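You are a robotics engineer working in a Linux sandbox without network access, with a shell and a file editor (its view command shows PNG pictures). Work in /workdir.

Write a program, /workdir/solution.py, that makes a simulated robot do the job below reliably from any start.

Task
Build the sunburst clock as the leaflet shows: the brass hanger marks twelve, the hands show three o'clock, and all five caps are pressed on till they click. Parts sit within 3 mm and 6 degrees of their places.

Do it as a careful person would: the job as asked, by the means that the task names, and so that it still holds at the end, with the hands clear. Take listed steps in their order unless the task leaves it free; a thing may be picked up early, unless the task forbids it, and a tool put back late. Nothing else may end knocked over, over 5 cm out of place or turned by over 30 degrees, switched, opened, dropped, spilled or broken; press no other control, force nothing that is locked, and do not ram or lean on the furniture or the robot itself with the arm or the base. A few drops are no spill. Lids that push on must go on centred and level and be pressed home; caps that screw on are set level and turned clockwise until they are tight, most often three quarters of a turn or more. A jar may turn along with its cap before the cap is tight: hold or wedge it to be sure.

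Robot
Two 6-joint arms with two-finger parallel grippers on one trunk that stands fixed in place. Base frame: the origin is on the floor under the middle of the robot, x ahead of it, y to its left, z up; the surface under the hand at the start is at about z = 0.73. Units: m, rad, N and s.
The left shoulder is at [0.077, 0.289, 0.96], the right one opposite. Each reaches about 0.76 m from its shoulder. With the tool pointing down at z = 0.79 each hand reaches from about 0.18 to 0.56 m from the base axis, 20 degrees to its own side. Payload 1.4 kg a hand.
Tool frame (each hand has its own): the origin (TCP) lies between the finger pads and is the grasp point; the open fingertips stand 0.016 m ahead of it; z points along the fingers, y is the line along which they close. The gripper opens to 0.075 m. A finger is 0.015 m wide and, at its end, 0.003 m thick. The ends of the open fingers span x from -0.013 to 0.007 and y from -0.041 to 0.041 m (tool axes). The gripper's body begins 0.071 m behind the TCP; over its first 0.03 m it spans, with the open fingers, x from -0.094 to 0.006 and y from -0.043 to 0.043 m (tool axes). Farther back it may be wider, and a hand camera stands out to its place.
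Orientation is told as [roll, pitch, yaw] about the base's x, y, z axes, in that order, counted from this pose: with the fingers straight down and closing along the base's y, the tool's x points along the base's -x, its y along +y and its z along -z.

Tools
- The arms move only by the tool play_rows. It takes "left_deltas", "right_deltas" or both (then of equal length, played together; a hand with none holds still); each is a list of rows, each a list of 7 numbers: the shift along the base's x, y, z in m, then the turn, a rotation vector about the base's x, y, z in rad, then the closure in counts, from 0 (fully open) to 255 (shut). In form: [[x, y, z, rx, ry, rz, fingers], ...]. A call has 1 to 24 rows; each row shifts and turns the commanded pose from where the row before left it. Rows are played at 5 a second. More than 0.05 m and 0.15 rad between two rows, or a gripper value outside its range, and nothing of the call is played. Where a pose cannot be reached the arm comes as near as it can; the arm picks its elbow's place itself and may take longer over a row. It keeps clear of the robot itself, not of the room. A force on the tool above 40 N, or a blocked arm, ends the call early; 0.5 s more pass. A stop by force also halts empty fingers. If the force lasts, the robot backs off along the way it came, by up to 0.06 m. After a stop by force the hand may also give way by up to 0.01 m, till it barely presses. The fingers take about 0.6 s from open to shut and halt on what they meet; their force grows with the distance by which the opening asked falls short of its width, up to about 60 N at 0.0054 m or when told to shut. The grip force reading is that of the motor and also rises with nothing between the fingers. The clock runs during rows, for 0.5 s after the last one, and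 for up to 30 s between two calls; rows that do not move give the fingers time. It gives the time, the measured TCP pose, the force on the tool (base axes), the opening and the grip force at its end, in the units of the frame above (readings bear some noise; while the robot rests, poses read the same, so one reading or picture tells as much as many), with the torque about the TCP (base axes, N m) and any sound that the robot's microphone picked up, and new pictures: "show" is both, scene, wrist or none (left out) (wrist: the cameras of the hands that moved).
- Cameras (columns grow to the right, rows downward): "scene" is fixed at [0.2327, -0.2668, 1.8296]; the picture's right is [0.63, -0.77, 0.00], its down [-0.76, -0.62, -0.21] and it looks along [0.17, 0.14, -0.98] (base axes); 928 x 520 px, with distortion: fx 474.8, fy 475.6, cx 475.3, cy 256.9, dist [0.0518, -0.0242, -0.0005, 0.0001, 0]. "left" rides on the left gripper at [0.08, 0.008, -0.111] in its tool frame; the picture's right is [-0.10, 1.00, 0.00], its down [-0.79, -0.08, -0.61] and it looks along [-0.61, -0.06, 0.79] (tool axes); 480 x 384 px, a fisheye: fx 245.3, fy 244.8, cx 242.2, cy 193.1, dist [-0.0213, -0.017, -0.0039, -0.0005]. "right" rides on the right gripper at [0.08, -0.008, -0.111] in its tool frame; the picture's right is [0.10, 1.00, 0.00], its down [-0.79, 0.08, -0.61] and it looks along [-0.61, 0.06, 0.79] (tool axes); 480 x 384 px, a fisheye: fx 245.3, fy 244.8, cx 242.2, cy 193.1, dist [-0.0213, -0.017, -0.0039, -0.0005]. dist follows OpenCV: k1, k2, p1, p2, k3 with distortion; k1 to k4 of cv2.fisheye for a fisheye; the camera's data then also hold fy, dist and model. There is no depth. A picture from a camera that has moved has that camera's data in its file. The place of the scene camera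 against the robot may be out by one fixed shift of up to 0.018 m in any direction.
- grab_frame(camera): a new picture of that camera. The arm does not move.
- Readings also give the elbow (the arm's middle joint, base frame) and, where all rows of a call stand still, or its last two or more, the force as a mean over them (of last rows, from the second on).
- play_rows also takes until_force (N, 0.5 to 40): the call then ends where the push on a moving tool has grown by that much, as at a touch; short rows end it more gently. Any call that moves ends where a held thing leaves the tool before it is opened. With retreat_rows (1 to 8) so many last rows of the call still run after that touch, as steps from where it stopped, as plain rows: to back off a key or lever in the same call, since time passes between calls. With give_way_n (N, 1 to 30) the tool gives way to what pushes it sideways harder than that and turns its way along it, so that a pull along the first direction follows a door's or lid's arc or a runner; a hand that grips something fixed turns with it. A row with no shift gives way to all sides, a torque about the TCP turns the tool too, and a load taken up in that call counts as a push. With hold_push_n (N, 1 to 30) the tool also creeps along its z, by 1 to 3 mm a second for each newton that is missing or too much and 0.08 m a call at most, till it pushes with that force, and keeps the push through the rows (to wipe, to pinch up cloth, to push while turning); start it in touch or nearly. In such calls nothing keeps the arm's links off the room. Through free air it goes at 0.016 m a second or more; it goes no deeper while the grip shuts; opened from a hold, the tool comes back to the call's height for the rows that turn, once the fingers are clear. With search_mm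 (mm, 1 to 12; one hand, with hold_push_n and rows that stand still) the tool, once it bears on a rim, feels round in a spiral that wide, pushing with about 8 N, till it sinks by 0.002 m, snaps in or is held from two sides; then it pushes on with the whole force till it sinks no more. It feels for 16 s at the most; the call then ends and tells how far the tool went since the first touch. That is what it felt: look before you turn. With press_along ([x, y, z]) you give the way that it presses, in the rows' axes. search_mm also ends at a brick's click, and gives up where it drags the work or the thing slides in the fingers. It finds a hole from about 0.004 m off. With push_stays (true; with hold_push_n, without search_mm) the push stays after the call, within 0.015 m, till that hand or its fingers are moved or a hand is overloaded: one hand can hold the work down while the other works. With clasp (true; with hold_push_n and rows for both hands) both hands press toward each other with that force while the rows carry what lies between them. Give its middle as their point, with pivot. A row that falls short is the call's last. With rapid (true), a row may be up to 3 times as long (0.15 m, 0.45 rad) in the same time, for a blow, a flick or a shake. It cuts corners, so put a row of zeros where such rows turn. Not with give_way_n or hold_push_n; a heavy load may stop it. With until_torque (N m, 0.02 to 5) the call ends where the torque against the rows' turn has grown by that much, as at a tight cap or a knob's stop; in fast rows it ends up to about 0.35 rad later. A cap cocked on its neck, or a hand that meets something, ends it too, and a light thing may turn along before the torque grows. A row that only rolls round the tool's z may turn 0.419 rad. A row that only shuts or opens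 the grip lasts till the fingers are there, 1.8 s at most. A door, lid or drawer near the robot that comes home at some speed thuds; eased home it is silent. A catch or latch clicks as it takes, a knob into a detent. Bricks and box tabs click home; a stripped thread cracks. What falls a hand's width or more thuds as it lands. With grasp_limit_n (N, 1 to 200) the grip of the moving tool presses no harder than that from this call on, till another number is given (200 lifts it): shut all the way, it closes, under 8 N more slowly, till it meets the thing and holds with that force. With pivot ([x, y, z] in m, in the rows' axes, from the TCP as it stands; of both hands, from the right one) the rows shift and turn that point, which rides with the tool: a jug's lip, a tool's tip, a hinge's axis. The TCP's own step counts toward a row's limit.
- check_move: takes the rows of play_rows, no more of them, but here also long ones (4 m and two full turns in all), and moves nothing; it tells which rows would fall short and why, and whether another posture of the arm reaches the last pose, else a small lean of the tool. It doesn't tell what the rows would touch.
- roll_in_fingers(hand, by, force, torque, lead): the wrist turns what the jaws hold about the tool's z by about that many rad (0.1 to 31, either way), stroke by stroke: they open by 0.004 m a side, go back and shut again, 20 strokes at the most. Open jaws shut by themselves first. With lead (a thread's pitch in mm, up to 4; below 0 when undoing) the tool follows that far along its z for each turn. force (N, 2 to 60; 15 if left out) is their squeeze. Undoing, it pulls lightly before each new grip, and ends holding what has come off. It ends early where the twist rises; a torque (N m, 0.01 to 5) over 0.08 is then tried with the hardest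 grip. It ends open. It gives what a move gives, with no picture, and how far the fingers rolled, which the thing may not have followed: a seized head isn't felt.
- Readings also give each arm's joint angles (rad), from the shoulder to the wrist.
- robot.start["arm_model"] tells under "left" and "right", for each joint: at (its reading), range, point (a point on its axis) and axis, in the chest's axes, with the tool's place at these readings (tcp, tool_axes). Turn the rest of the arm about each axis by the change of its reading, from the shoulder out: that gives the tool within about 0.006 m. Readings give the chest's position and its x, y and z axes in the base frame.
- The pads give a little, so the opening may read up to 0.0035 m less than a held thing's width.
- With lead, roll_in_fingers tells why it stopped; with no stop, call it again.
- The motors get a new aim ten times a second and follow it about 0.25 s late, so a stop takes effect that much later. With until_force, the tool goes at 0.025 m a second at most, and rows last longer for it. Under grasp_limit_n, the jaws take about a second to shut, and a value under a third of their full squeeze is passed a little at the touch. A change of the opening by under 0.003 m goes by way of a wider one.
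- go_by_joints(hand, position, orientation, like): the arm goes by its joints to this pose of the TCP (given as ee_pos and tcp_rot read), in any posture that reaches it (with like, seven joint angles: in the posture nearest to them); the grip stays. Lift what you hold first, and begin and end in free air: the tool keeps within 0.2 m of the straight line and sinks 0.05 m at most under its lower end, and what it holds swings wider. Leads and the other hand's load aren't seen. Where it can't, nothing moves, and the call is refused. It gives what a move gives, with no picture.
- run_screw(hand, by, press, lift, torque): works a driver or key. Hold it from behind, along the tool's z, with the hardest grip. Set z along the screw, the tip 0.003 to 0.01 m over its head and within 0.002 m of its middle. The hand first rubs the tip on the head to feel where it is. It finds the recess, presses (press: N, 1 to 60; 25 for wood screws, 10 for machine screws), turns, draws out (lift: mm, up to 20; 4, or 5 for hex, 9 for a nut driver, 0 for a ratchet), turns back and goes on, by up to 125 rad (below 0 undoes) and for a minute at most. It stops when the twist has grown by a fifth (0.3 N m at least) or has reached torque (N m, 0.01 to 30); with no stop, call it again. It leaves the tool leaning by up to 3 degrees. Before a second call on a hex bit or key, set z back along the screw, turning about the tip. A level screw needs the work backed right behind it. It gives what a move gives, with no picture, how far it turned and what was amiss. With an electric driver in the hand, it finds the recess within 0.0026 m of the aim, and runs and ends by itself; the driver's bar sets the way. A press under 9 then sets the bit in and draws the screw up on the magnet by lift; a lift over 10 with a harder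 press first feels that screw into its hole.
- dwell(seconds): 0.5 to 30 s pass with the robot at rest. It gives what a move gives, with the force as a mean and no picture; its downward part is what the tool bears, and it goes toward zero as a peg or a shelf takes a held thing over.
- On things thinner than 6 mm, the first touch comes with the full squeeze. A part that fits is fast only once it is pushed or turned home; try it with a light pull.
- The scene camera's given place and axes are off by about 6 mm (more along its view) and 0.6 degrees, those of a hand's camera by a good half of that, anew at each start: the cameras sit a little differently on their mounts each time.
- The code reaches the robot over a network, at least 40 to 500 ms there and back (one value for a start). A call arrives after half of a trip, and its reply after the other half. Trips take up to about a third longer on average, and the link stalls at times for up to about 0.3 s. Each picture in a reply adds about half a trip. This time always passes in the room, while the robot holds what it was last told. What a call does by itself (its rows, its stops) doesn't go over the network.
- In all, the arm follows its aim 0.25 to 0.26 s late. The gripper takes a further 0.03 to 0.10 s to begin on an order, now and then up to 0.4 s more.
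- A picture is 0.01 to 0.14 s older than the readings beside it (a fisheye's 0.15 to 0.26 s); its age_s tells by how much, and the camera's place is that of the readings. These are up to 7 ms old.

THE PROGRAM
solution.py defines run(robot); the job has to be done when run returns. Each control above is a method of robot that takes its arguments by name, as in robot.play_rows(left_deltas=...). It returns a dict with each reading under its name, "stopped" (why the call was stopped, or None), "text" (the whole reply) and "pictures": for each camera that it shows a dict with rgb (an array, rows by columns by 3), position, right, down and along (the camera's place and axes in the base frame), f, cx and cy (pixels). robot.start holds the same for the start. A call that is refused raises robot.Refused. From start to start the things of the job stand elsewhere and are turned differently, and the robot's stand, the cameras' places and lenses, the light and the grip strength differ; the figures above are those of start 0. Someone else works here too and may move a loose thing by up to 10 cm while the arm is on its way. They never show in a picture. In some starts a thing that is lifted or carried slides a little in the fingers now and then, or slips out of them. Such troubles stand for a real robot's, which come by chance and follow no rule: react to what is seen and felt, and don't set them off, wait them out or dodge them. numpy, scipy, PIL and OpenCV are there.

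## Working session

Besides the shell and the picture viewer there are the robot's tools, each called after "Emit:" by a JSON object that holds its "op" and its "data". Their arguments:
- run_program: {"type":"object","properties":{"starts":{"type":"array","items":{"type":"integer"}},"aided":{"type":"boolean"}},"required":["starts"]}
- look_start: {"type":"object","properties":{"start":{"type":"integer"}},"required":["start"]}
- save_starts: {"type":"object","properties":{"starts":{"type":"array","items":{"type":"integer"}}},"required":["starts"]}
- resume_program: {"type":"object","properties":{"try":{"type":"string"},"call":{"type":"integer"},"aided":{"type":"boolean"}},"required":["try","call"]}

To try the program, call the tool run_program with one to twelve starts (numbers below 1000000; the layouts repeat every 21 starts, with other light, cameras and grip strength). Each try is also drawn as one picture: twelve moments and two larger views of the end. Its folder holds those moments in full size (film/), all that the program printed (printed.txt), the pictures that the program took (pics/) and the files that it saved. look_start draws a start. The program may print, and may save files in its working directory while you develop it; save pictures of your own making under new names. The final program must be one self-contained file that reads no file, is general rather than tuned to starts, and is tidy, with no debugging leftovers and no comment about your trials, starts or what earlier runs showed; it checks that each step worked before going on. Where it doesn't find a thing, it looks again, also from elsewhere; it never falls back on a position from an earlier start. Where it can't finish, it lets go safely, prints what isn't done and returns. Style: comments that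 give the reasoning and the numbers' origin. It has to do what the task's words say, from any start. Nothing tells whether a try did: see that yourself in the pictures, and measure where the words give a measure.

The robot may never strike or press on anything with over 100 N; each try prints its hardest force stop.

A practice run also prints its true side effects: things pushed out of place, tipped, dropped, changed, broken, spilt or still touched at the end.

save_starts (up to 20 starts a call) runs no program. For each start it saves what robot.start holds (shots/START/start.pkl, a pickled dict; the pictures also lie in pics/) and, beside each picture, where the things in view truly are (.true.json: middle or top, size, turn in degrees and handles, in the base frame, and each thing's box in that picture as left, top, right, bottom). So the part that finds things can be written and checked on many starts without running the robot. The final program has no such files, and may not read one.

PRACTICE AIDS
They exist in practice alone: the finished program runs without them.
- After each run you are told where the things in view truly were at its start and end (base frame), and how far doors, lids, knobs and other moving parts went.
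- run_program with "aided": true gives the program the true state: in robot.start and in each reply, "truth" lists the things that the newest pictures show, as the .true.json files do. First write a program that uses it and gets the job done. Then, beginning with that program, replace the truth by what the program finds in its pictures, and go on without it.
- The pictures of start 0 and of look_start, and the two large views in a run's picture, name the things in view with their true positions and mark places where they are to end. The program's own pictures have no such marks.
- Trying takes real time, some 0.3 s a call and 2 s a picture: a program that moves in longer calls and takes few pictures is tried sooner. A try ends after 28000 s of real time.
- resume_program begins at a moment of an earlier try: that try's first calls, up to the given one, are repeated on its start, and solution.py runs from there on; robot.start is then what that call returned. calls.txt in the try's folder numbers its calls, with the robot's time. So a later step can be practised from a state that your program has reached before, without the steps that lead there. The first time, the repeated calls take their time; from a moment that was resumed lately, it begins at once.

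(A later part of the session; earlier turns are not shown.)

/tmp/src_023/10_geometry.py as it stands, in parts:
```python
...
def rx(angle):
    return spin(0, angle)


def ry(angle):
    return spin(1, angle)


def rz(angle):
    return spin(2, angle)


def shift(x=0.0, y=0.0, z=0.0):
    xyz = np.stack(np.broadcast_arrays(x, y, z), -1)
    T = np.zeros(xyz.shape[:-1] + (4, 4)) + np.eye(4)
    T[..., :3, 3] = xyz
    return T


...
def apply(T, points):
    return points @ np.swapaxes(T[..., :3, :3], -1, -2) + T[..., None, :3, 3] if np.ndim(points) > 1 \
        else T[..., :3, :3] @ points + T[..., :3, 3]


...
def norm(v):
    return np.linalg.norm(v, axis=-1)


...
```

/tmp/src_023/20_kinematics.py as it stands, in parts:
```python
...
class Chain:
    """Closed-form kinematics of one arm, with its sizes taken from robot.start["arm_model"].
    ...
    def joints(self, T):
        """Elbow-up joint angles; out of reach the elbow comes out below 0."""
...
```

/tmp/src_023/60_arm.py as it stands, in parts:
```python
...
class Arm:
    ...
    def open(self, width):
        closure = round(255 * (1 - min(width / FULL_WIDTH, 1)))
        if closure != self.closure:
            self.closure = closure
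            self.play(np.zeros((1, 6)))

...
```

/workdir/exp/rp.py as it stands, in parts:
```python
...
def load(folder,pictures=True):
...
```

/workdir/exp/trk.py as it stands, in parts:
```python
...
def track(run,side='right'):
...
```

```bash
cd /workdir/exp; cat > near.py <<'E'
import glob,os,numpy as np,rp,sys
sys.path.insert(0,'/workdir'); import solution as S
np.set_printoptions(precision=2,suppress=True,linewidth=200)
ok=[]
for d in sorted(glob.glob('/workdir/runs/02[0-3]_start*')+glob.glob('/workdir/runs/019_start*')):
    L=rp.load(d,False)
    for side in ('right','left'):
        ch=S.Chain(L[0][2],side)
        for i,(n,k,r) in enumerate(L):
            if not isinstance(r,dict) or side+'_deltas' not in k: continue
            ro,p,y=r[side+'_tcp_rot']; T=S.shift(*r[side+'_ee_pos'])@S.rz(y)@S.ry(p)@S.rx(ro)@S.DOWN; q=ch.joints(T)
            cam=S.apply(T,np.array([.09,0,-.111])); rc=np.linalg.norm(cam[:2]-ch.root[:2])
            if "robot's body" in r['text']: print(d[-11:],i,side,'STOP q',q,'cam',cam,'rc %.3f'%rc,'tcp r %.3f'%np.linalg.norm(T[:2,3]-ch.root[:2]))
            else: ok.append((rc,q[2],d[-11:],i,side,q,cam))
for key in (0,1):
    seen=set()
    for o in sorted(ok,key=lambda o:o[key]*(1-2*key)):
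        if (o[2],o[3]//15) in seen or o[3]<40: continue
        seen.add((o[2],o[3]//15)); print('ok %.3f'%o[0],*o[2:])
        if len(seen)>6: break
E
python3 near.py
```

```text
022_start13 555 right STOP q [0.47 0.25 2.38 0.11 0.22 0.25] cam [ 0.18 -0.22  0.82] rc 0.146 tcp r 0.266
022_start13 429 left STOP q [-1.34  1.32  0.51  1.18 -0.8   1.88] cam [ 0.31 -0.22  0.95] rc 0.577 tcp r 0.573
022_start13 603 left STOP q [-1.33  1.22  0.72  0.96 -0.77  1.92] cam [ 0.32 -0.21  0.95] rc 0.569 tcp r 0.577
023_start18 218 right STOP q [-0.91  0.06  2.25  0.75 -0.06  0.64] cam [ 0.2  -0.35  0.92] rc 0.152 tcp r 0.212
023_start18 253 right STOP q [-0.78  0.05  2.43  0.42  0.07  0.71] cam [ 0.21 -0.33  0.87] rc 0.147 tcp r 0.213
023_start18 258 right STOP q [-0.8  -0.05  2.35  0.63  0.05  0.7 ] cam [ 0.21 -0.33  0.9 ] rc 0.149 tcp r 0.213
023_start18 263 right STOP q [-0.55 -0.08  2.44  0.61  0.1  -0.85] cam [ 0.1  -0.45  0.91] rc 0.152 tcp r 0.193
023_start18 268 right STOP q [-0.74 -0.    2.39  0.58  0.04  0.21] cam [ 0.14 -0.34  0.89] rc 0.091 tcp r 0.193
ok 0.092 023_start18 270 right [-0.74 -0.12  2.31  0.78  0.04  0.22] [ 0.14 -0.34  0.92]
ok 0.122 023_start19 428 right [ 0.2   0.26  2.17  0.68 -0.04 -0.06] [ 0.18 -0.28  0.89]
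ok 0.127 023_start18 252 right [-0.67  0.09  2.32  0.5   0.02  0.36] [ 0.18 -0.34  0.88]
ok 0.133 022_start11 333 left [-0.59  0.34  2.09  0.8   0.02  0.2 ] [0.18 0.25 0.9 ]
ok 0.133 022_start11 358 left [-0.34  0.32  2.16  0.72  0.42  0.44] [0.19 0.28 0.87]
ok 0.147 022_start13 557 right [0.46 0.15 2.36 0.22 0.22 0.25] [ 0.18 -0.22  0.84]
ok 0.147 023_start18 255 right [-0.78  0.05  2.43  0.42  0.07  0.71] [ 0.21 -0.33  0.87]
ok 0.189 023_start19 456 right [-0.1   0.21  2.51  0.41 -0.1   1.24] [ 0.21 -0.18  0.87]
ok 0.306 023_start19 503 right [0.25 0.05 2.51 0.11 0.03 1.99] [ 0.3  -0.11  0.92]
ok 0.265 /022_start4 214 right [-0.03  0.19  2.47  0.43  0.14 -1.84] [ 0.28 -0.44  0.89]
ok 0.153 /022_start0 324 right [ 0.15  0.2   2.44 -0.04 -0.1  -0.24] [ 0.21 -0.3   0.82]
ok 0.183 /022_start0 144 right [ 0.07  0.11  2.44 -0.11 -0.27 -0.3 ] [ 0.24 -0.31  0.83]
ok 0.152 023_start18 265 right [-0.55 -0.08  2.44  0.61  0.1  -0.85] [ 0.1  -0.45  0.91]
ok 0.238 023_start13 174 right [ 0.34  0.28  2.41  0.31  0.06 -1.37] [ 0.29 -0.36  0.86]
```

```bash
cd /workdir; for f in runs/02[23]_start*/log.txt; do grep -A1 -E " hole ([5-9]\.|[1-9][0-9]\.)" $f | grep -B1 -E "seen" | grep -v "^--" | paste - - | awk -v f=$(basename $(dirname $f)) '{print f,$1,$3,$6,$7}'; done | awk '{a[$1" "$4]=a[$1" "$4]" "$3} END{for(k in a) print k,a[k]}' | sort; grep -h "try sunk" -B12 runs/02[23]_start*/log.txt >/dev/null; python3 - <<'E'
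import glob,re,numpy as np
first=[];rest=[]
for f in glob.glob('/workdir/runs/02[23]_start*/log.txt'):
    st=None
    for l in open(f):
        if ' FIT ' in l: st=0 if 'FIT cap' in l else None
        if 'try sunk' in l and st is not None:
            (first if st==0 else rest).append(float(l.split('sunk')[1].split()[0])); st+=1
print(np.sort(first).round(1)); print(np.sort(rest).round(1))
E
cd exp; python3 - <<'E'
import glob,os,numpy as np,rp,trk
e=[]
for d in sorted(glob.glob('/workdir/runs/02[23]_start*')):
    if d.endswith('023_start12'): continue
    L=rp.load(d,False)
    for side in ('right','left'):
        for i,c,q,dd,r in trk.track(os.path.basename(d),side):
            if i+1<len(L) and L[i+1][0]=='grab_frame' and len(L[i][1][side+'_deltas'])>6 and not r['stopped']: e.append((np.linalg.norm(dd),c[2],d[-11:],i))
print(len(e),np.percentile([x[0] for x in e],[50,90,99]).round(0)); print([(round(a),round(b,2),c,i) for a,b,c,i in sorted(e)[-8:]])
E
```

```text
023_start10 cap  15.23
023_start16 cap  7.25
023_start16 upturned  10.32
023_start5 cap  13.67
023_start5 lying  30.19 31.06
023_start5 upturned  7.3 13.36 5.2 10.37 17.76
023_start9 upturned  5.61 11.1 7.34
[-4.7 -1.9 -1.9 -1.8 -1.8 -1.7 -1.7 -1.6 -1.6 -1.6 -1.5 -1.5 -1.4 -1.4
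 -1.4 -1.4 -1.3 -1.3 -1.3 -1.2 -1.2 -1.1 -1.1 -1.1 -1.1 -1.1 -1.1 -1.1
 -1.  -1.  -1.  -1.  -1.  -0.9 -0.9 -0.9 -0.8 -0.8 -0.8 -0.7 -0.7 -0.7
 -0.7 -0.6 -0.5 -0.5 -0.5 -0.5 -0.5 -0.4 -0.4 -0.4 -0.4 -0.4 -0.3 -0.3
 -0.3 -0.2 -0.1 -0.1  0.1  0.1  0.1  0.1  0.2  0.2  0.2  0.3  0.6  0.7
  0.7  0.8  0.8  0.8  1.   1.1  1.4  1.5  3.   3.1  3.2  3.5  3.6]
[-2.9 -2.1 -1.6 -1.5 -1.2 -1.1 -0.9 -0.7 -0.7 -0.6 -0.6 -0.6 -0.5 -0.5
 -0.4 -0.4 -0.4 -0.3 -0.3 -0.2 -0.2 -0.2 -0.2 -0.2 -0.2 -0.2 -0.2 -0.1
 -0.1 -0.1 -0.1 -0.1 -0.1 -0.1 -0.1 -0.1 -0.1 -0.  -0.  -0.  -0.   0.
  0.   0.   0.   0.   0.   0.   0.1  0.1  0.1  0.1  0.1  0.2  0.2  0.2
  0.2  0.2  0.2  0.2  0.2  0.2  0.2  0.2  0.2  0.2  0.2  0.2  0.2  0.3
  0.3  0.3  0.3  0.3  0.3  0.3  0.3  0.3  0.4  0.4  0.4  0.4  0.4  0.4
  0.4  0.4  0.4  0.4  0.4  0.4  0.5  0.5  0.5  0.5  0.5  0.5  0.6  0.6
  0.6  0.6  0.6  0.6  0.6  0.6  0.6  0.6  0.7  0.7  0.7  0.7  0.7  0.7
  0.7  0.7  0.8  0.8  0.8  0.9  0.9  0.9  0.9  0.9  1.   1.   1.   1.
  1.   1.1  1.1  1.1  1.2  1.2  1.2  1.3  1.3  1.3  1.3  1.3  1.3  1.4
  1.4  1.4  1.4  1.4  1.4  1.4  1.4  1.4  1.5  1.5  1.5  1.5  1.5  1.6
  1.6  1.6  1.6  1.6  1.6  1.6  1.6  1.6  1.6  1.7  1.8  1.8  1.8  1.8
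  1.8  1.8  1.9  1.9  1.9  1.9  1.9  2.   2.   2.   2.1  2.2  2.2  2.3
  2.3  2.3  2.4  2.4  2.5  2.6  2.6  2.7  2.7  2.8  2.8  2.9  2.9  3.
  3.   3.2  3.2  3.3  3.3  3.5  3.5  3.6  3.6  3.8  3.9  3.9  4.   4.1
  4.2  4.2  4.3  4.3  4.3  4.3  4.4  4.4  4.4  4.4  4.5  4.5  4.6  4.8
  4.9  5.   5.   5.1  5.2  5.3  5.8]
2618 [ 4.  8. 11.]
[(29, np.float64(0.62), '023_start16', 1341), (31, np.float64(1.06), '023_start16', 1316), (33, np.float64(1.43), '023_start16', 1233), (39, np.float64(0.68), '023_start16', 1345), (39, np.float64(0.34), '022_start14', 522), (40, np.float64(1.39), '023_start16', 1230), (43, np.float64(1.6), '023_start16', 1216), (95, np.float64(1.63), '023_start16', 1258)]
```

```bash
cd /workdir; wc -l src/*.py; cat src/60_arm.py
```

```text
    87 src/10_geometry.py
    54 src/20_kinematics.py
    93 src/30_shapes.py
   116 src/35_models.py
   126 src/40_vision.py
   149 src/45_calibration.py
   377 src/50_world.py
   184 src/60_arm.py
   183 src/70_grasps.py
   689 src/80_job.py
  2058 total


# ---------------------------------------------------------------- moving an arm

FULL_WIDTH = 75 * MM
TIP = shift(MM, 0, FINGER_TIP)  # the middle of the fingertips in the tool's frame


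class Trouble(Exception):
    """A step didn't work; the job goes on from a fresh look."""


class Arm:
    """One arm. Poses are true ones, as far as the calibration knows them; `q` are joint angles as read."""

    # A joint only starts once its command leads it by this much, so every move is commanded that much further.
    STICTION = np.array([0.25, 0.8, 0.5, 0.35, 0.3, 0.4]) * DEG
    # Half the play between each motor, where the angle is read, and its link.
    BACKLASH = np.array([0.165, 0.03, 0.02, 0.04, 0.06, 0.03]) * DEG
    STIFFNESS = np.array([75, 75, 70, 12, 9, 9])  # N m / rad, from pressing on the board

    def __init__(self, robot, side):
        self.robot, self.side = robot, side
        self.chain = Chain(robot.start, side)
        self.q, self.snapped = None, False
        self.take(robot.start)
        picture = robot.start["pictures"][side]
        camera = shift(*picture["position"])
        camera[:3, :3] = Rotation.from_matrix(np.c_[picture["right"], picture["down"], picture["along"]]).as_matrix()
        self.calibration = Calibration(self.chain, inverse(self.reading) @ camera)
        self.command, self.strain, self.closure, self.white = None, np.zeros(6), 0, 1
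        self.forget_place()

    def forget_place(self):
        self.correction = np.eye(4)  # what the last picture adds to the calibration near this place
        self.leads = np.outer((-1, 1), self.STICTION)  # backwards and forwards; they change with the posture

    def take(self, reply):
        roll, pitch, yaw = reply[self.side + "_tcp_rot"]
        self.reading = shift(*reply[self.side + "_ee_pos"]) @ rz(yaw) @ ry(pitch) @ rx(roll) @ DOWN
        motors = self.chain.joints(self.reading)
        self.q = motors if self.q is None else np.clip(self.q, motors - self.BACKLASH, motors + self.BACKLASH)
        self.width = reply[self.side + "_width"]
        self.reply = reply
        # A cap snaps as it goes home and pops as it comes off.
        sounds = str(reply.get("heard"))
        home, off = max(sounds.rfind("snap"), sounds.rfind("click")), sounds.rfind("pop")
        self.snapped = self.snapped if home == off else home > off

    @property
    def pose(self):
        return self.correction @ self.calibration.tool(self.q)

    def joints(self, T):
        return self.calibration.joints(inverse(self.correction) @ T)

    def play(self, rows, **options):
        """Plays steps of the commanded pose with the present closure."""
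        # A row may be 0.05 m and 0.15 rad long at most.
        pieces = (np.maximum(norm(rows[:, :3]) / 0.049, norm(rows[:, 3:]) / 0.149) + 1).astype(int)
        # The robot keeps four decimals of a row; what is rounded off goes into the next one, or the command would drift.
        rows = np.diff(np.cumsum(np.repeat(rows / pieces[:, None], pieces, 0), 0).round(4), axis=0, prepend=0)
        rows = np.c_[rows, np.full(len(rows), self.closure)]
        for first in range(0, len(rows), 24):
            self.take(self.robot.play_rows(**{self.side + "_deltas": rows[first:first + 24].tolist()}, **options))
            if self.reply["stopped"] or "out of reach" in self.reply["text"]:
                self.command, self.strain = None, np.zeros(6)
                raise Trouble(f"the {self.side} arm stopped: {self.reply['stopped'] or 'out of reach'}")
            for row in rows[first:first + 24] if self.command is not None else ():
                self.command = nudge(self.command, row[:6])

    def regain_command(self):
        """After a stop the commanded pose is unknown; a move by joints to where the tool is sets it anew."""
        if self.command is None:
            self.command = self.reading
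            turn = Rotation.from_matrix((self.reading @ inverse(DOWN))[:3, :3]).as_euler("xyz")
            with suppress(self.robot.Refused):
                self.take(self.robot.go_by_joints(hand=self.side, position=self.reading[:3, 3].tolist(), orientation=turn.tolist(),
                                                  like=list(self.reply[self.side + "_joint angles"])))
                if self.reply["stopped"]:
                    self.command = self.reading

    def commands_along(self, path, speed):
        """Joint commands that carry the joints along a dense path, easing in and out, with the lead that stiction needs."""
        poses = self.chain.pose(path)
        steps = difference(poses[1:], poses[:-1])
        # A radian counts as 0.2 m, which makes the row's two limits come at about the same speed.
        length = np.r_[0, np.cumsum(np.maximum(norm(steps[:, :3]), 0.2 * norm(steps[:, 3:])) + 1e-9)]
        count = int(np.ceil(5 * length[-1] / speed)) + (2 if length[-1] > 4 * MM else 0)
        pace = np.minimum(np.minimum(np.arange(count) + 1, count - np.arange(count)), 3)
        places = length[-1] * np.cumsum(pace) / pace.sum()
        now, before = (np.stack([np.interp(at, length, joint) for joint in path.T], -1) for at in (places, places - 0.02))
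        return now + self.lead(np.clip((now - before) / (0.04 * DEG), -1, 1))

    def lead(self, way):
        """How far each joint's command has to be ahead of its link to go backwards (-1), stay (0) or go forwards (1)."""
        return self.leads.mean(0) + way * ((self.leads[1] - self.leads[0]) / 2 + self.BACKLASH)

    def send(self, commands):
        poses = np.concatenate([[self.reading if self.command is None else self.command], self.chain.pose(commands)])
        self.play(difference(poses[1:], poses[:-1]))

    def follow(self, *paths, speed=0.14):
        """Goes along joint paths, one after the other."""
        commands = np.vstack([self.commands_along(path, speed) for path in paths])
        self.send(np.vstack([commands, commands[-1]]))

    def jacobian(self, q):
        """The fingertips' shift and turn per radian, a row for each joint."""
        return difference(self.calibration.tool(q + 1e-6 * np.eye(6)) @ TIP, self.calibration.tool(q) @ TIP) * 1e6

    def line(self, start, end):
        """The joint path on which the fingertips go straight."""
        step = difference(end @ TIP, start @ TIP)
        return self.joints(np.array([nudge(start @ TIP, part * step) for part in np.linspace(0, 1, 16)]) @ inverse(TIP))

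    def move(self, target, speed=0.06, force=(0, 0, 0)):
        """Goes straight to a pose. To push with a force there, each joint is commanded on by its torque over its stiffness."""
        path = self.line(self.pose, target)
        if norm(difference(self.correction @ self.calibration.tool(path[-1]), target)[:3]) > 8 * MM or self.chain.margin(path[-1]) < -0.3:
            raise Trouble(f"the {self.side} arm can't get there")
        before, self.strain = self.strain, self.jacobian(path[-1])[:, :3] @ force / self.STIFFNESS
        self.follow(path + np.linspace(before, self.strain, len(path)), speed=speed)

    def miss(self, target):
        return difference(target @ TIP, self.pose @ TIP)[:3]

    def step(self, target, in_free_air=True):
        """A move of millimetres. Each joint that moves lands about 0.1 degrees off, so as few are moved as will do,
        with a degree of turn counted like a millimetre. In free air their leads are learnt from where they land."""
        weights = np.repeat([1 / MM, 1 / DEG], 3)
        jacobian, error = self.jacobian(self.q) * weights, difference(target @ TIP, self.pose @ TIP) * weights
        chosen = np.array(list(product((0, 1), repeat=6)))[1:]
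        turns = chosen * (np.linalg.pinv(jacobian.T * chosen[:, None]) @ error)
        turn = turns[np.argmin(norm(turns @ jacobian - error) ** 2 + chosen @ (0.1 * DEG * norm(jacobian)) ** 2)]
        if abs(turn).max() > 4 * DEG:
            return self.move(target, 0.04)
        way, aim, motors = np.sign(turn), self.q + turn, self.chain.joints(self.reading)
        first = motors + self.lead(way) - way * (self.BACKLASH + 0.15 * DEG)
        last = np.where(way, aim + self.lead(way), first)
        self.strain = np.zeros(6)
        # At the end the leads are taken back, so that the joints rest in the middle of their stiction.
        self.send(np.vstack([np.linspace(first, last, 4), last, last, last - self.lead(way) + self.lead(0) + way * self.BACKLASH]))
        if in_free_air:
            stuck = abs(self.chain.joints(self.reading) - motors) < 0.05 * DEG
            short = np.where(stuck, way * np.maximum(abs(turn), 0.15 * DEG), 0.5 * (aim - self.q)).clip(-0.25 * DEG, 0.25 * DEG)
            self.leads += short * abs(way) * (0.7 + 0.3 * np.outer((-1, 1), way))
            self.leads = self.leads.clip(*(np.outer((-1, 1), self.STICTION) + limit * DEG for limit in (-0.6, 0.6)))

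    def settle(self, target, across, up, tries=4):
        """Steps on till the fingertips are near enough across and in height."""
        for left in range(tries, -1, -1):
            miss = self.miss(target)
            trace("      miss", miss * 1e3)  #DBG
            if norm(miss[:2]) < across and abs(miss[2]) < up:
                return True
            if left:
                self.step(target)
        return False

    def raised(self, T, z):
        """The pose T lifted to the height z, and drawn towards the shoulder as far as the arm's reach asks."""
        inward = np.arange(0, 0.15, 0.003)[:, None] * unit(self.chain.root[:2] - T[:2, 3])
        poses = shift(*inward.T, max(z - T[2, 3], 0)) @ T
        return poses[np.argmax(np.minimum(self.chain.margin(self.joints(poses)), 0.015))]

    def open(self, width):
        closure = round(255 * (1 - min(width / FULL_WIDTH, 1)))
        if closure != self.closure:
            self.closure = closure
            self.play(np.zeros((1, 6)))

    def grip(self, force):
        # The leads are taken back first, or the joints would creep on by millimetres as the fingers shake them.
        self.send(self.chain.joints(self.reading)[None] + self.lead(0))
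        self.closure = 255
        self.play(np.zeros((2, 6)), grasp_limit_n=force)

    def photograph(self):
        view = View(self.robot.grab_frame(camera=self.side)["pictures"][self.side], self.q, self.width)
        view.mask_gripper(self.calibration.mount)
        self.calibration.predict(view)
        view.white = self.white
        return view
```

```bash
cd /workdir; cat src/70_grasps.py; cat exp/ed.py; cat exp/build.sh exp/final.sh
```

```text
# ---------------------------------------------------------------- grasps

def gripper_points():
    """Points on the gripper's outside: x, y, z, the share of the opening that adds to y, and the room asked for."""
    depths = np.array([16, 12, 8, 4.4, -3, -10, -16, -23, -31, -40, -47, -54]) * MM
    front, inner, outer = (np.interp(-depths, -FINGER[:, 0], FINGER[:, k]) for k in (1, 2, 3))
    room = np.interp(-depths, [-0.005, 0.03], [1.2 * MM, 6 * MM])
    finger = [np.c_[x, side * y, depths, np.full(12, side / 2), room] for side in (1, -1)
              for x, y in ((front, inner), (front, outer), (np.full(12, FINGER_BACK), outer), (front / 2 + 0.003, outer))]
    body = [(x, y, z, 0, 0.008) for x in np.linspace(-0.094, 0.006, 5) for y in (-0.043, 0, 0.043) for z in (-0.071, -0.11)]
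    ball = [(x, y, np.cos(angle)) for angle in np.array([35, 65, 95]) * DEG for x, y in circle(np.sin(angle), 8)] + [(0, 0, 1)]
    camera = [(*np.array([0.083, 0, -0.116]) + 0.028 * np.array(point), 0, 0.004) for point in ball]
    bracket = [(x, y, -0.1, 0, 0.02) for x in (0.025, 0.045) for y in (-0.012, 0.012)]
    return np.vstack(finger + [body, camera, bracket])


GRIPPER = gripper_points()


def lowest_point(tool, width):
    local = GRIPPER[:, :3] + np.multiply.outer(width, GRIPPER[:, 3])[..., None] * (0, 1, 0)
    return apply(tool, local)[..., 2].min(-1)


class Obstacles:
    """A map of heights, widened by 2 mm for the fingertips and by 8 mm for the rest of the gripper."""

    def __init__(self, heights):
        self.near, self.wider, self.far = (cv2.dilate(heights, disc(by * MM)) for by in (2, 4, 8))

    def room(self, tools, width, tips=None):
        """Height to spare under the gripper at each pose of the tool."""
        local = GRIPPER[:, :3] + np.multiply.outer(width, GRIPPER[:, 3])[..., None] * (0, 1, 0)
        points = apply(tools, local)
        at = cells(points)
        below = np.where(GRIPPER[:, 2] > 0, (self.near if tips is None else tips)[at], self.far[at])
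        return (points[..., 2] - below - GRIPPER[:, 4]).min(-1)


def pinch(lean, side=0.0):
    """The tool with the middle of its fingertips at the origin, closing along y and leaning towards x."""
    return rx(side) @ ry(-lean) @ DOWN @ shift(-MM, 0, -FINGER_TIP)


def tipped(in_hand):
    """A held part's orientation once the tool has gone from one end of its lean to the other, about 70 degrees."""
    leans_out = inverse(in_hand)[2, 0] < 0
    return pinch((-26 if leans_out else 45) * DEG) @ in_hand


Grasps = namedtuple("Grasps", "pose width fine cost")
LEANS = (-26, -15, -11, -7, -4, 0, 4, 7, 11, 15, 22, 28, 34, 40, 45)
GROUNDED = 1.5  # mm; a grasp planned this low is made with the fingertips resting on the ground, so that height errors don't count


def grasp_table(kind):
    """Ways to hold a part: the tool's pose in its frame, the width held, whether the part can be fitted so, a cost."""
    # Each way: where along the part, the fingertips' height, the turn against the part (degrees), fine, cost.
    if kind in WEDGES:
        # Maple and walnut are taken near their top, so that the fingers stay above their neighbours on the clock.
        ways = [(-7, z, 0, True, cost) for z, cost in ([(5, 0)] if kind is PADAUK else [(8, 0), (6.7, 0.3)]) + [(10, 0.5)]]
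        # Gripped askew by 30 degrees, a wedge jams between the pads' slanted edges and is squeezed out.
        ways += [(x, z, turn, False, abs(x + 4) / 40 + (z > GROUNDED) + (turn / 20) ** 2) for x in (5, -4, -14, -26)
                 for z in (GROUNDED, 6) for turn in (0, 10, -10, 20, -20)]
    elif kind in HANDS:
        # Turned further than 30 degrees the fingers come over the blade, which is 2 mm high.
        ways = [(0, 3 if abs(turn) < 40 else 4.5, turn, abs(turn) < 40, abs(turn) / 40) for turn in range(-75, 91, 15)]
    elif kind is LYING_CAP:
        ways = [(0, GROUNDED, turn, turn == 0, abs(turn) / 20) for turn in (0, 20, -20, 70, -70, 90)]
    elif kind is UPTURNED_CAP:
        ways = [(0, GROUNDED, 0, True, 0)]
    else:
        ways = [(0, 3.2, 0, True, 0), (0, GROUNDED, 0, False, 0)]
    pad = np.array([(x, 0, z) for z in np.arange(16, -11, -0.5) * MM
                    for x in np.linspace(np.interp(z, FINGER[::-1, 0], FINGER[::-1, 1]), FINGER_BACK, 17)])
    rows = []
    for (x, z, turn, fine, cost), flip, lean in product(ways, [0] if kind.is_round else [0, 180], LEANS):
        if abs(lean) in (4, 11) and not (fine and kind in WEDGES):
            continue
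        frame = shift(x * MM) @ rz((turn + flip) * DEG)
        touching = apply(pinch(lean * DEG), pad)
        lift = z * MM - touching[:, 2].min()
        touching = (touching + (0, 0, lift))[touching[:, 2] + lift < kind.height]
        # The pads, which may lean, are set with the middle of what touches at the chosen place.
        along = (touching[:, 0].min() + touching[:, 0].max()) / 2 * (kind in WEDGES or kind is kind.upright and abs(lean) > 25)
        solid = apply(inverse(frame), kind.tops[kind.tops[:, 2] > z * MM])
        across = solid[abs(solid[:, 0]) < np.ptp(touching[:, 0]) / 2, 1]
        width = np.ptp(across) + MM
        # A wedge is pinched only where the pads end towards its wide end. Held by less than 3 mm there, it is squeezed out.
        outward = touching[:, 0] * np.cos(flip * DEG)
        shortfall = max(0, 4.4 - (kind.height - touching[outward > outward.max() - 5 * MM, 2].min()) / MM) * (kind in WEDGES)
        for side in (0,) if fine and kind in WEDGES else (0, -10, 10):
            pose = frame @ shift(-along, (across.min() + across.max()) / 2, lift + (width / 2 + 0.002) * abs(np.sin(side * DEG))) \
                @ pinch(lean * DEG, side * DEG)
            depth = kind.height - touching[abs(touching[:, 0] - along) < 3 * MM, 2].min(initial=1) - width * abs(np.sin(side * DEG))
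            if kind is kind.upright:
                # A shallow grip, or one that has to press, holds only with the fingers nearly upright.
                most = 15 if fine and kind in (*INLAYS, CAP) else 30
                suits, price = abs(lean) <= most, (lean / 45) ** 2 if z == GROUNDED else (lean / 30) ** 2 + 1.5 * (abs(lean) == most)
            else:
                suits, price = not -25 < lean < 35 and tipped(inverse(pose))[2, :3] @ kind.crown > kind.crown[2] + 0.5, 0
            if width < FULL_WIDTH - 8 * MM and depth > 2 * MM and shortfall < 1.4:
                price += cost + abs(side) / 7 + max(2 * shortfall, 4 - depth / MM)
                # Fingers that lean far lose a wedge unless they take it level and near its middle.
                price += 4 * (kind in WEDGES and lean > 30 and (x < -10 or side != 0))
                rows.append((pose, width, fine and side == 0 and suits, price))
    return Grasps(*map(np.array, zip(*rows)))


def is_grounded(grasp, width):
    return lowest_point(grasp, width) < (GROUNDED + 0.7) * MM


def turned(kind, pose):
    """The poses at which a part looks the same."""
    return pose @ rz(np.arange(0, 360, 15) * DEG if kind.is_round else np.zeros(1))


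def effort(arm, tools, rise, care=0.3):
    """A cost for reaching poses of the tool and for rising from them. It grows towards the joints' limits and the trunk,
    and, by the care that the work needs, as the elbow stretches: the tool's height then scatters more and more."""
    q = arm.joints(tools)
    margin = np.minimum(arm.chain.margin(q), arm.chain.margin(arm.joints(shift(z=rise) @ tools)))
    # The robot keeps the camera and the gripper's body 0.18 m ahead of its middle, and the camera off the forearm.
    ends = apply(tools, np.array([(0.09, 0, -0.111), (-0.1, 0, -0.09)]))
    margin = np.minimum(margin, 5 * np.maximum(ends[..., 0] - 0.195, abs(ends[..., 1]) - 0.36).min(-1))
    margin = np.minimum(margin, 2.8 - q[..., 2] + q[..., 3])
    scatter = (0.6 / np.sin(np.clip(q[..., 2], 0.2, np.pi / 2))) ** 4
    return np.where(margin > 0.02, 0.08 / (np.maximum(margin, 0) + 0.03) + np.minimum(care * scatter, 6), np.inf)


def pick_costs(arm, poses, grasps, obstacles):
    """For each way of holding a part and each of its equal poses: the cost of picking it so, and the opening to come with."""
    tools = poses @ grasps.pose[:, None]
    grounded = is_grounded(grasps.pose, grasps.width)[:, None]
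    cost = effort(arm, tools, 15 * MM, np.where(grounded, 0.1, np.where(grasps.fine[:, None], 1.5, 0.3))) + grasps.cost[:, None]
    ok = np.isfinite(cost)
    tools[..., 2, 3] += 2 * MM * grounded  # the ground is no obstacle to these, even if the part seems a little lower than it is
    tools, width = tools[ok], np.broadcast_to(grasps.width[:, None], ok.shape)[ok]
    extra, opening = np.full(len(tools), np.inf), np.zeros(cost.shape)
    closes = obstacles.room(tools, width) > 0
    # A wide opening and room beside the fingers forgive more.
    for gap, tips, price in ((3.5 * MM, obstacles.near, 1.6), (3.5 * MM, obstacles.wider, 0.8), (7 * MM, obstacles.wider, 0)):
        wide = np.minimum(width + 2 * gap, FULL_WIDTH)
        fits = closes & (obstacles.room(tools, wide, tips) > 0)
        extra[fits] = price
        opening[ok] = np.where(fits, wide, opening[ok])
    cost[ok] += extra
    return cost, opening


def place_costs(arm, poses, in_hand, width, obstacles, rise, care):
    """The cost of leaving a part at poses (second axis), for each way it is held (first axis)."""
    tools = poses @ inverse(in_hand)[:, None]
    cost = effort(arm, tools, rise, care)
    ok = np.isfinite(cost)
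    width = np.broadcast_to(np.reshape(width, (-1, 1)), ok.shape)[ok]
    cost[ok] += np.where(np.minimum(obstacles.room(tools[ok], width), obstacles.room(tools[ok], width + 8 * MM)) > 0, 0, np.inf)
    return cost


def shoves(kind):
    """Ways to shove a part, in its frame: the point of its outline that is pushed, the direction, and its poses at every 5 mm."""
    ways = [(kind.middle, shift(*step), 27) for step in circle(5 * MM, 16)]
    # Pushed near one end, a wedge turns about the other.
    ways += [(np.array([x, 0]), shift(pivot) @ rz(sign * 5 * MM / (x - pivot)) @ shift(-pivot), 16)
             for x, pivot in np.array([(-42, 17), (8, -60)]) * MM for sign in (1, -1) if kind in WEDGES]
    for start, step, count in ways:
        direction = unit(apply(step, np.r_[start, 0])[:2] - start)
        line = start - np.arange(80)[:, None] * MM * direction
        yield line[kind.shape.top(line) > 0][-1], direction, np.array([np.linalg.matrix_power(step, n) for n in range(count)])


def touch_poses(arm, point):
    """Poses at which the shut fingertips touch a level surface at a point, with a cost that grows with their lean."""
    lean, roll = np.array(list(product(range(0, 60, 5), range(-90, 91, 30)))).T * DEG
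    outward = point[:2] - arm.chain.root[:2]
    tools = rz(np.arctan2(outward[1], outward[0])) @ ry(-lean) @ rz(roll) @ DOWN
    tips = apply(tools, GRIPPER[GRIPPER[:, 2] == GRIPPER[:, 2].max(), :3])
    lowest = np.exp(-(tips[..., 2:] - tips[..., 2:].min(1, keepdims=True)) / (0.3 * MM))
    return shift(*(point - (tips * lowest).sum(1) / lowest.sum(1)).T) @ tools, (lean / 0.7) ** 2
def sub(path,a,b,n=1):
    s=open(path).read(); assert s.count(a)>=1,(path,a[:60]); open(path,'w').write(s.replace(a,b,n))
def between(path,a,b,new):
    s=open(path).read(); i=s.index(a); j=s.index(b,i); open(path,'w').write(s[:i]+new+s[j:])
G,KI,SH,M,V,C,W,A,R,J=['/workdir/src/'+n+'.py' for n in '10_geometry 20_kinematics 30_shapes 35_models 40_vision 45_calibration 50_world 60_arm 70_grasps 80_job'.split()]
#!/bin/bash
# build.sh [extra files]: concatenates src and the extras into solution.py
cd /workdir; cat src/[0-9]*.py "$@" > solution.py; python3 -c "import ast;ast.parse(open('solution.py').read())"
#!/bin/bash
# builds the clean solution.py
cd /workdir; cat src/[0-9]*.py | grep -v '#DBG$' > solution.py; python3 -c "import ast;ast.parse(open('solution.py').read())"; grep -n "trace(\|snap(\|DBG" solution.py; wc -l solution.py
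```

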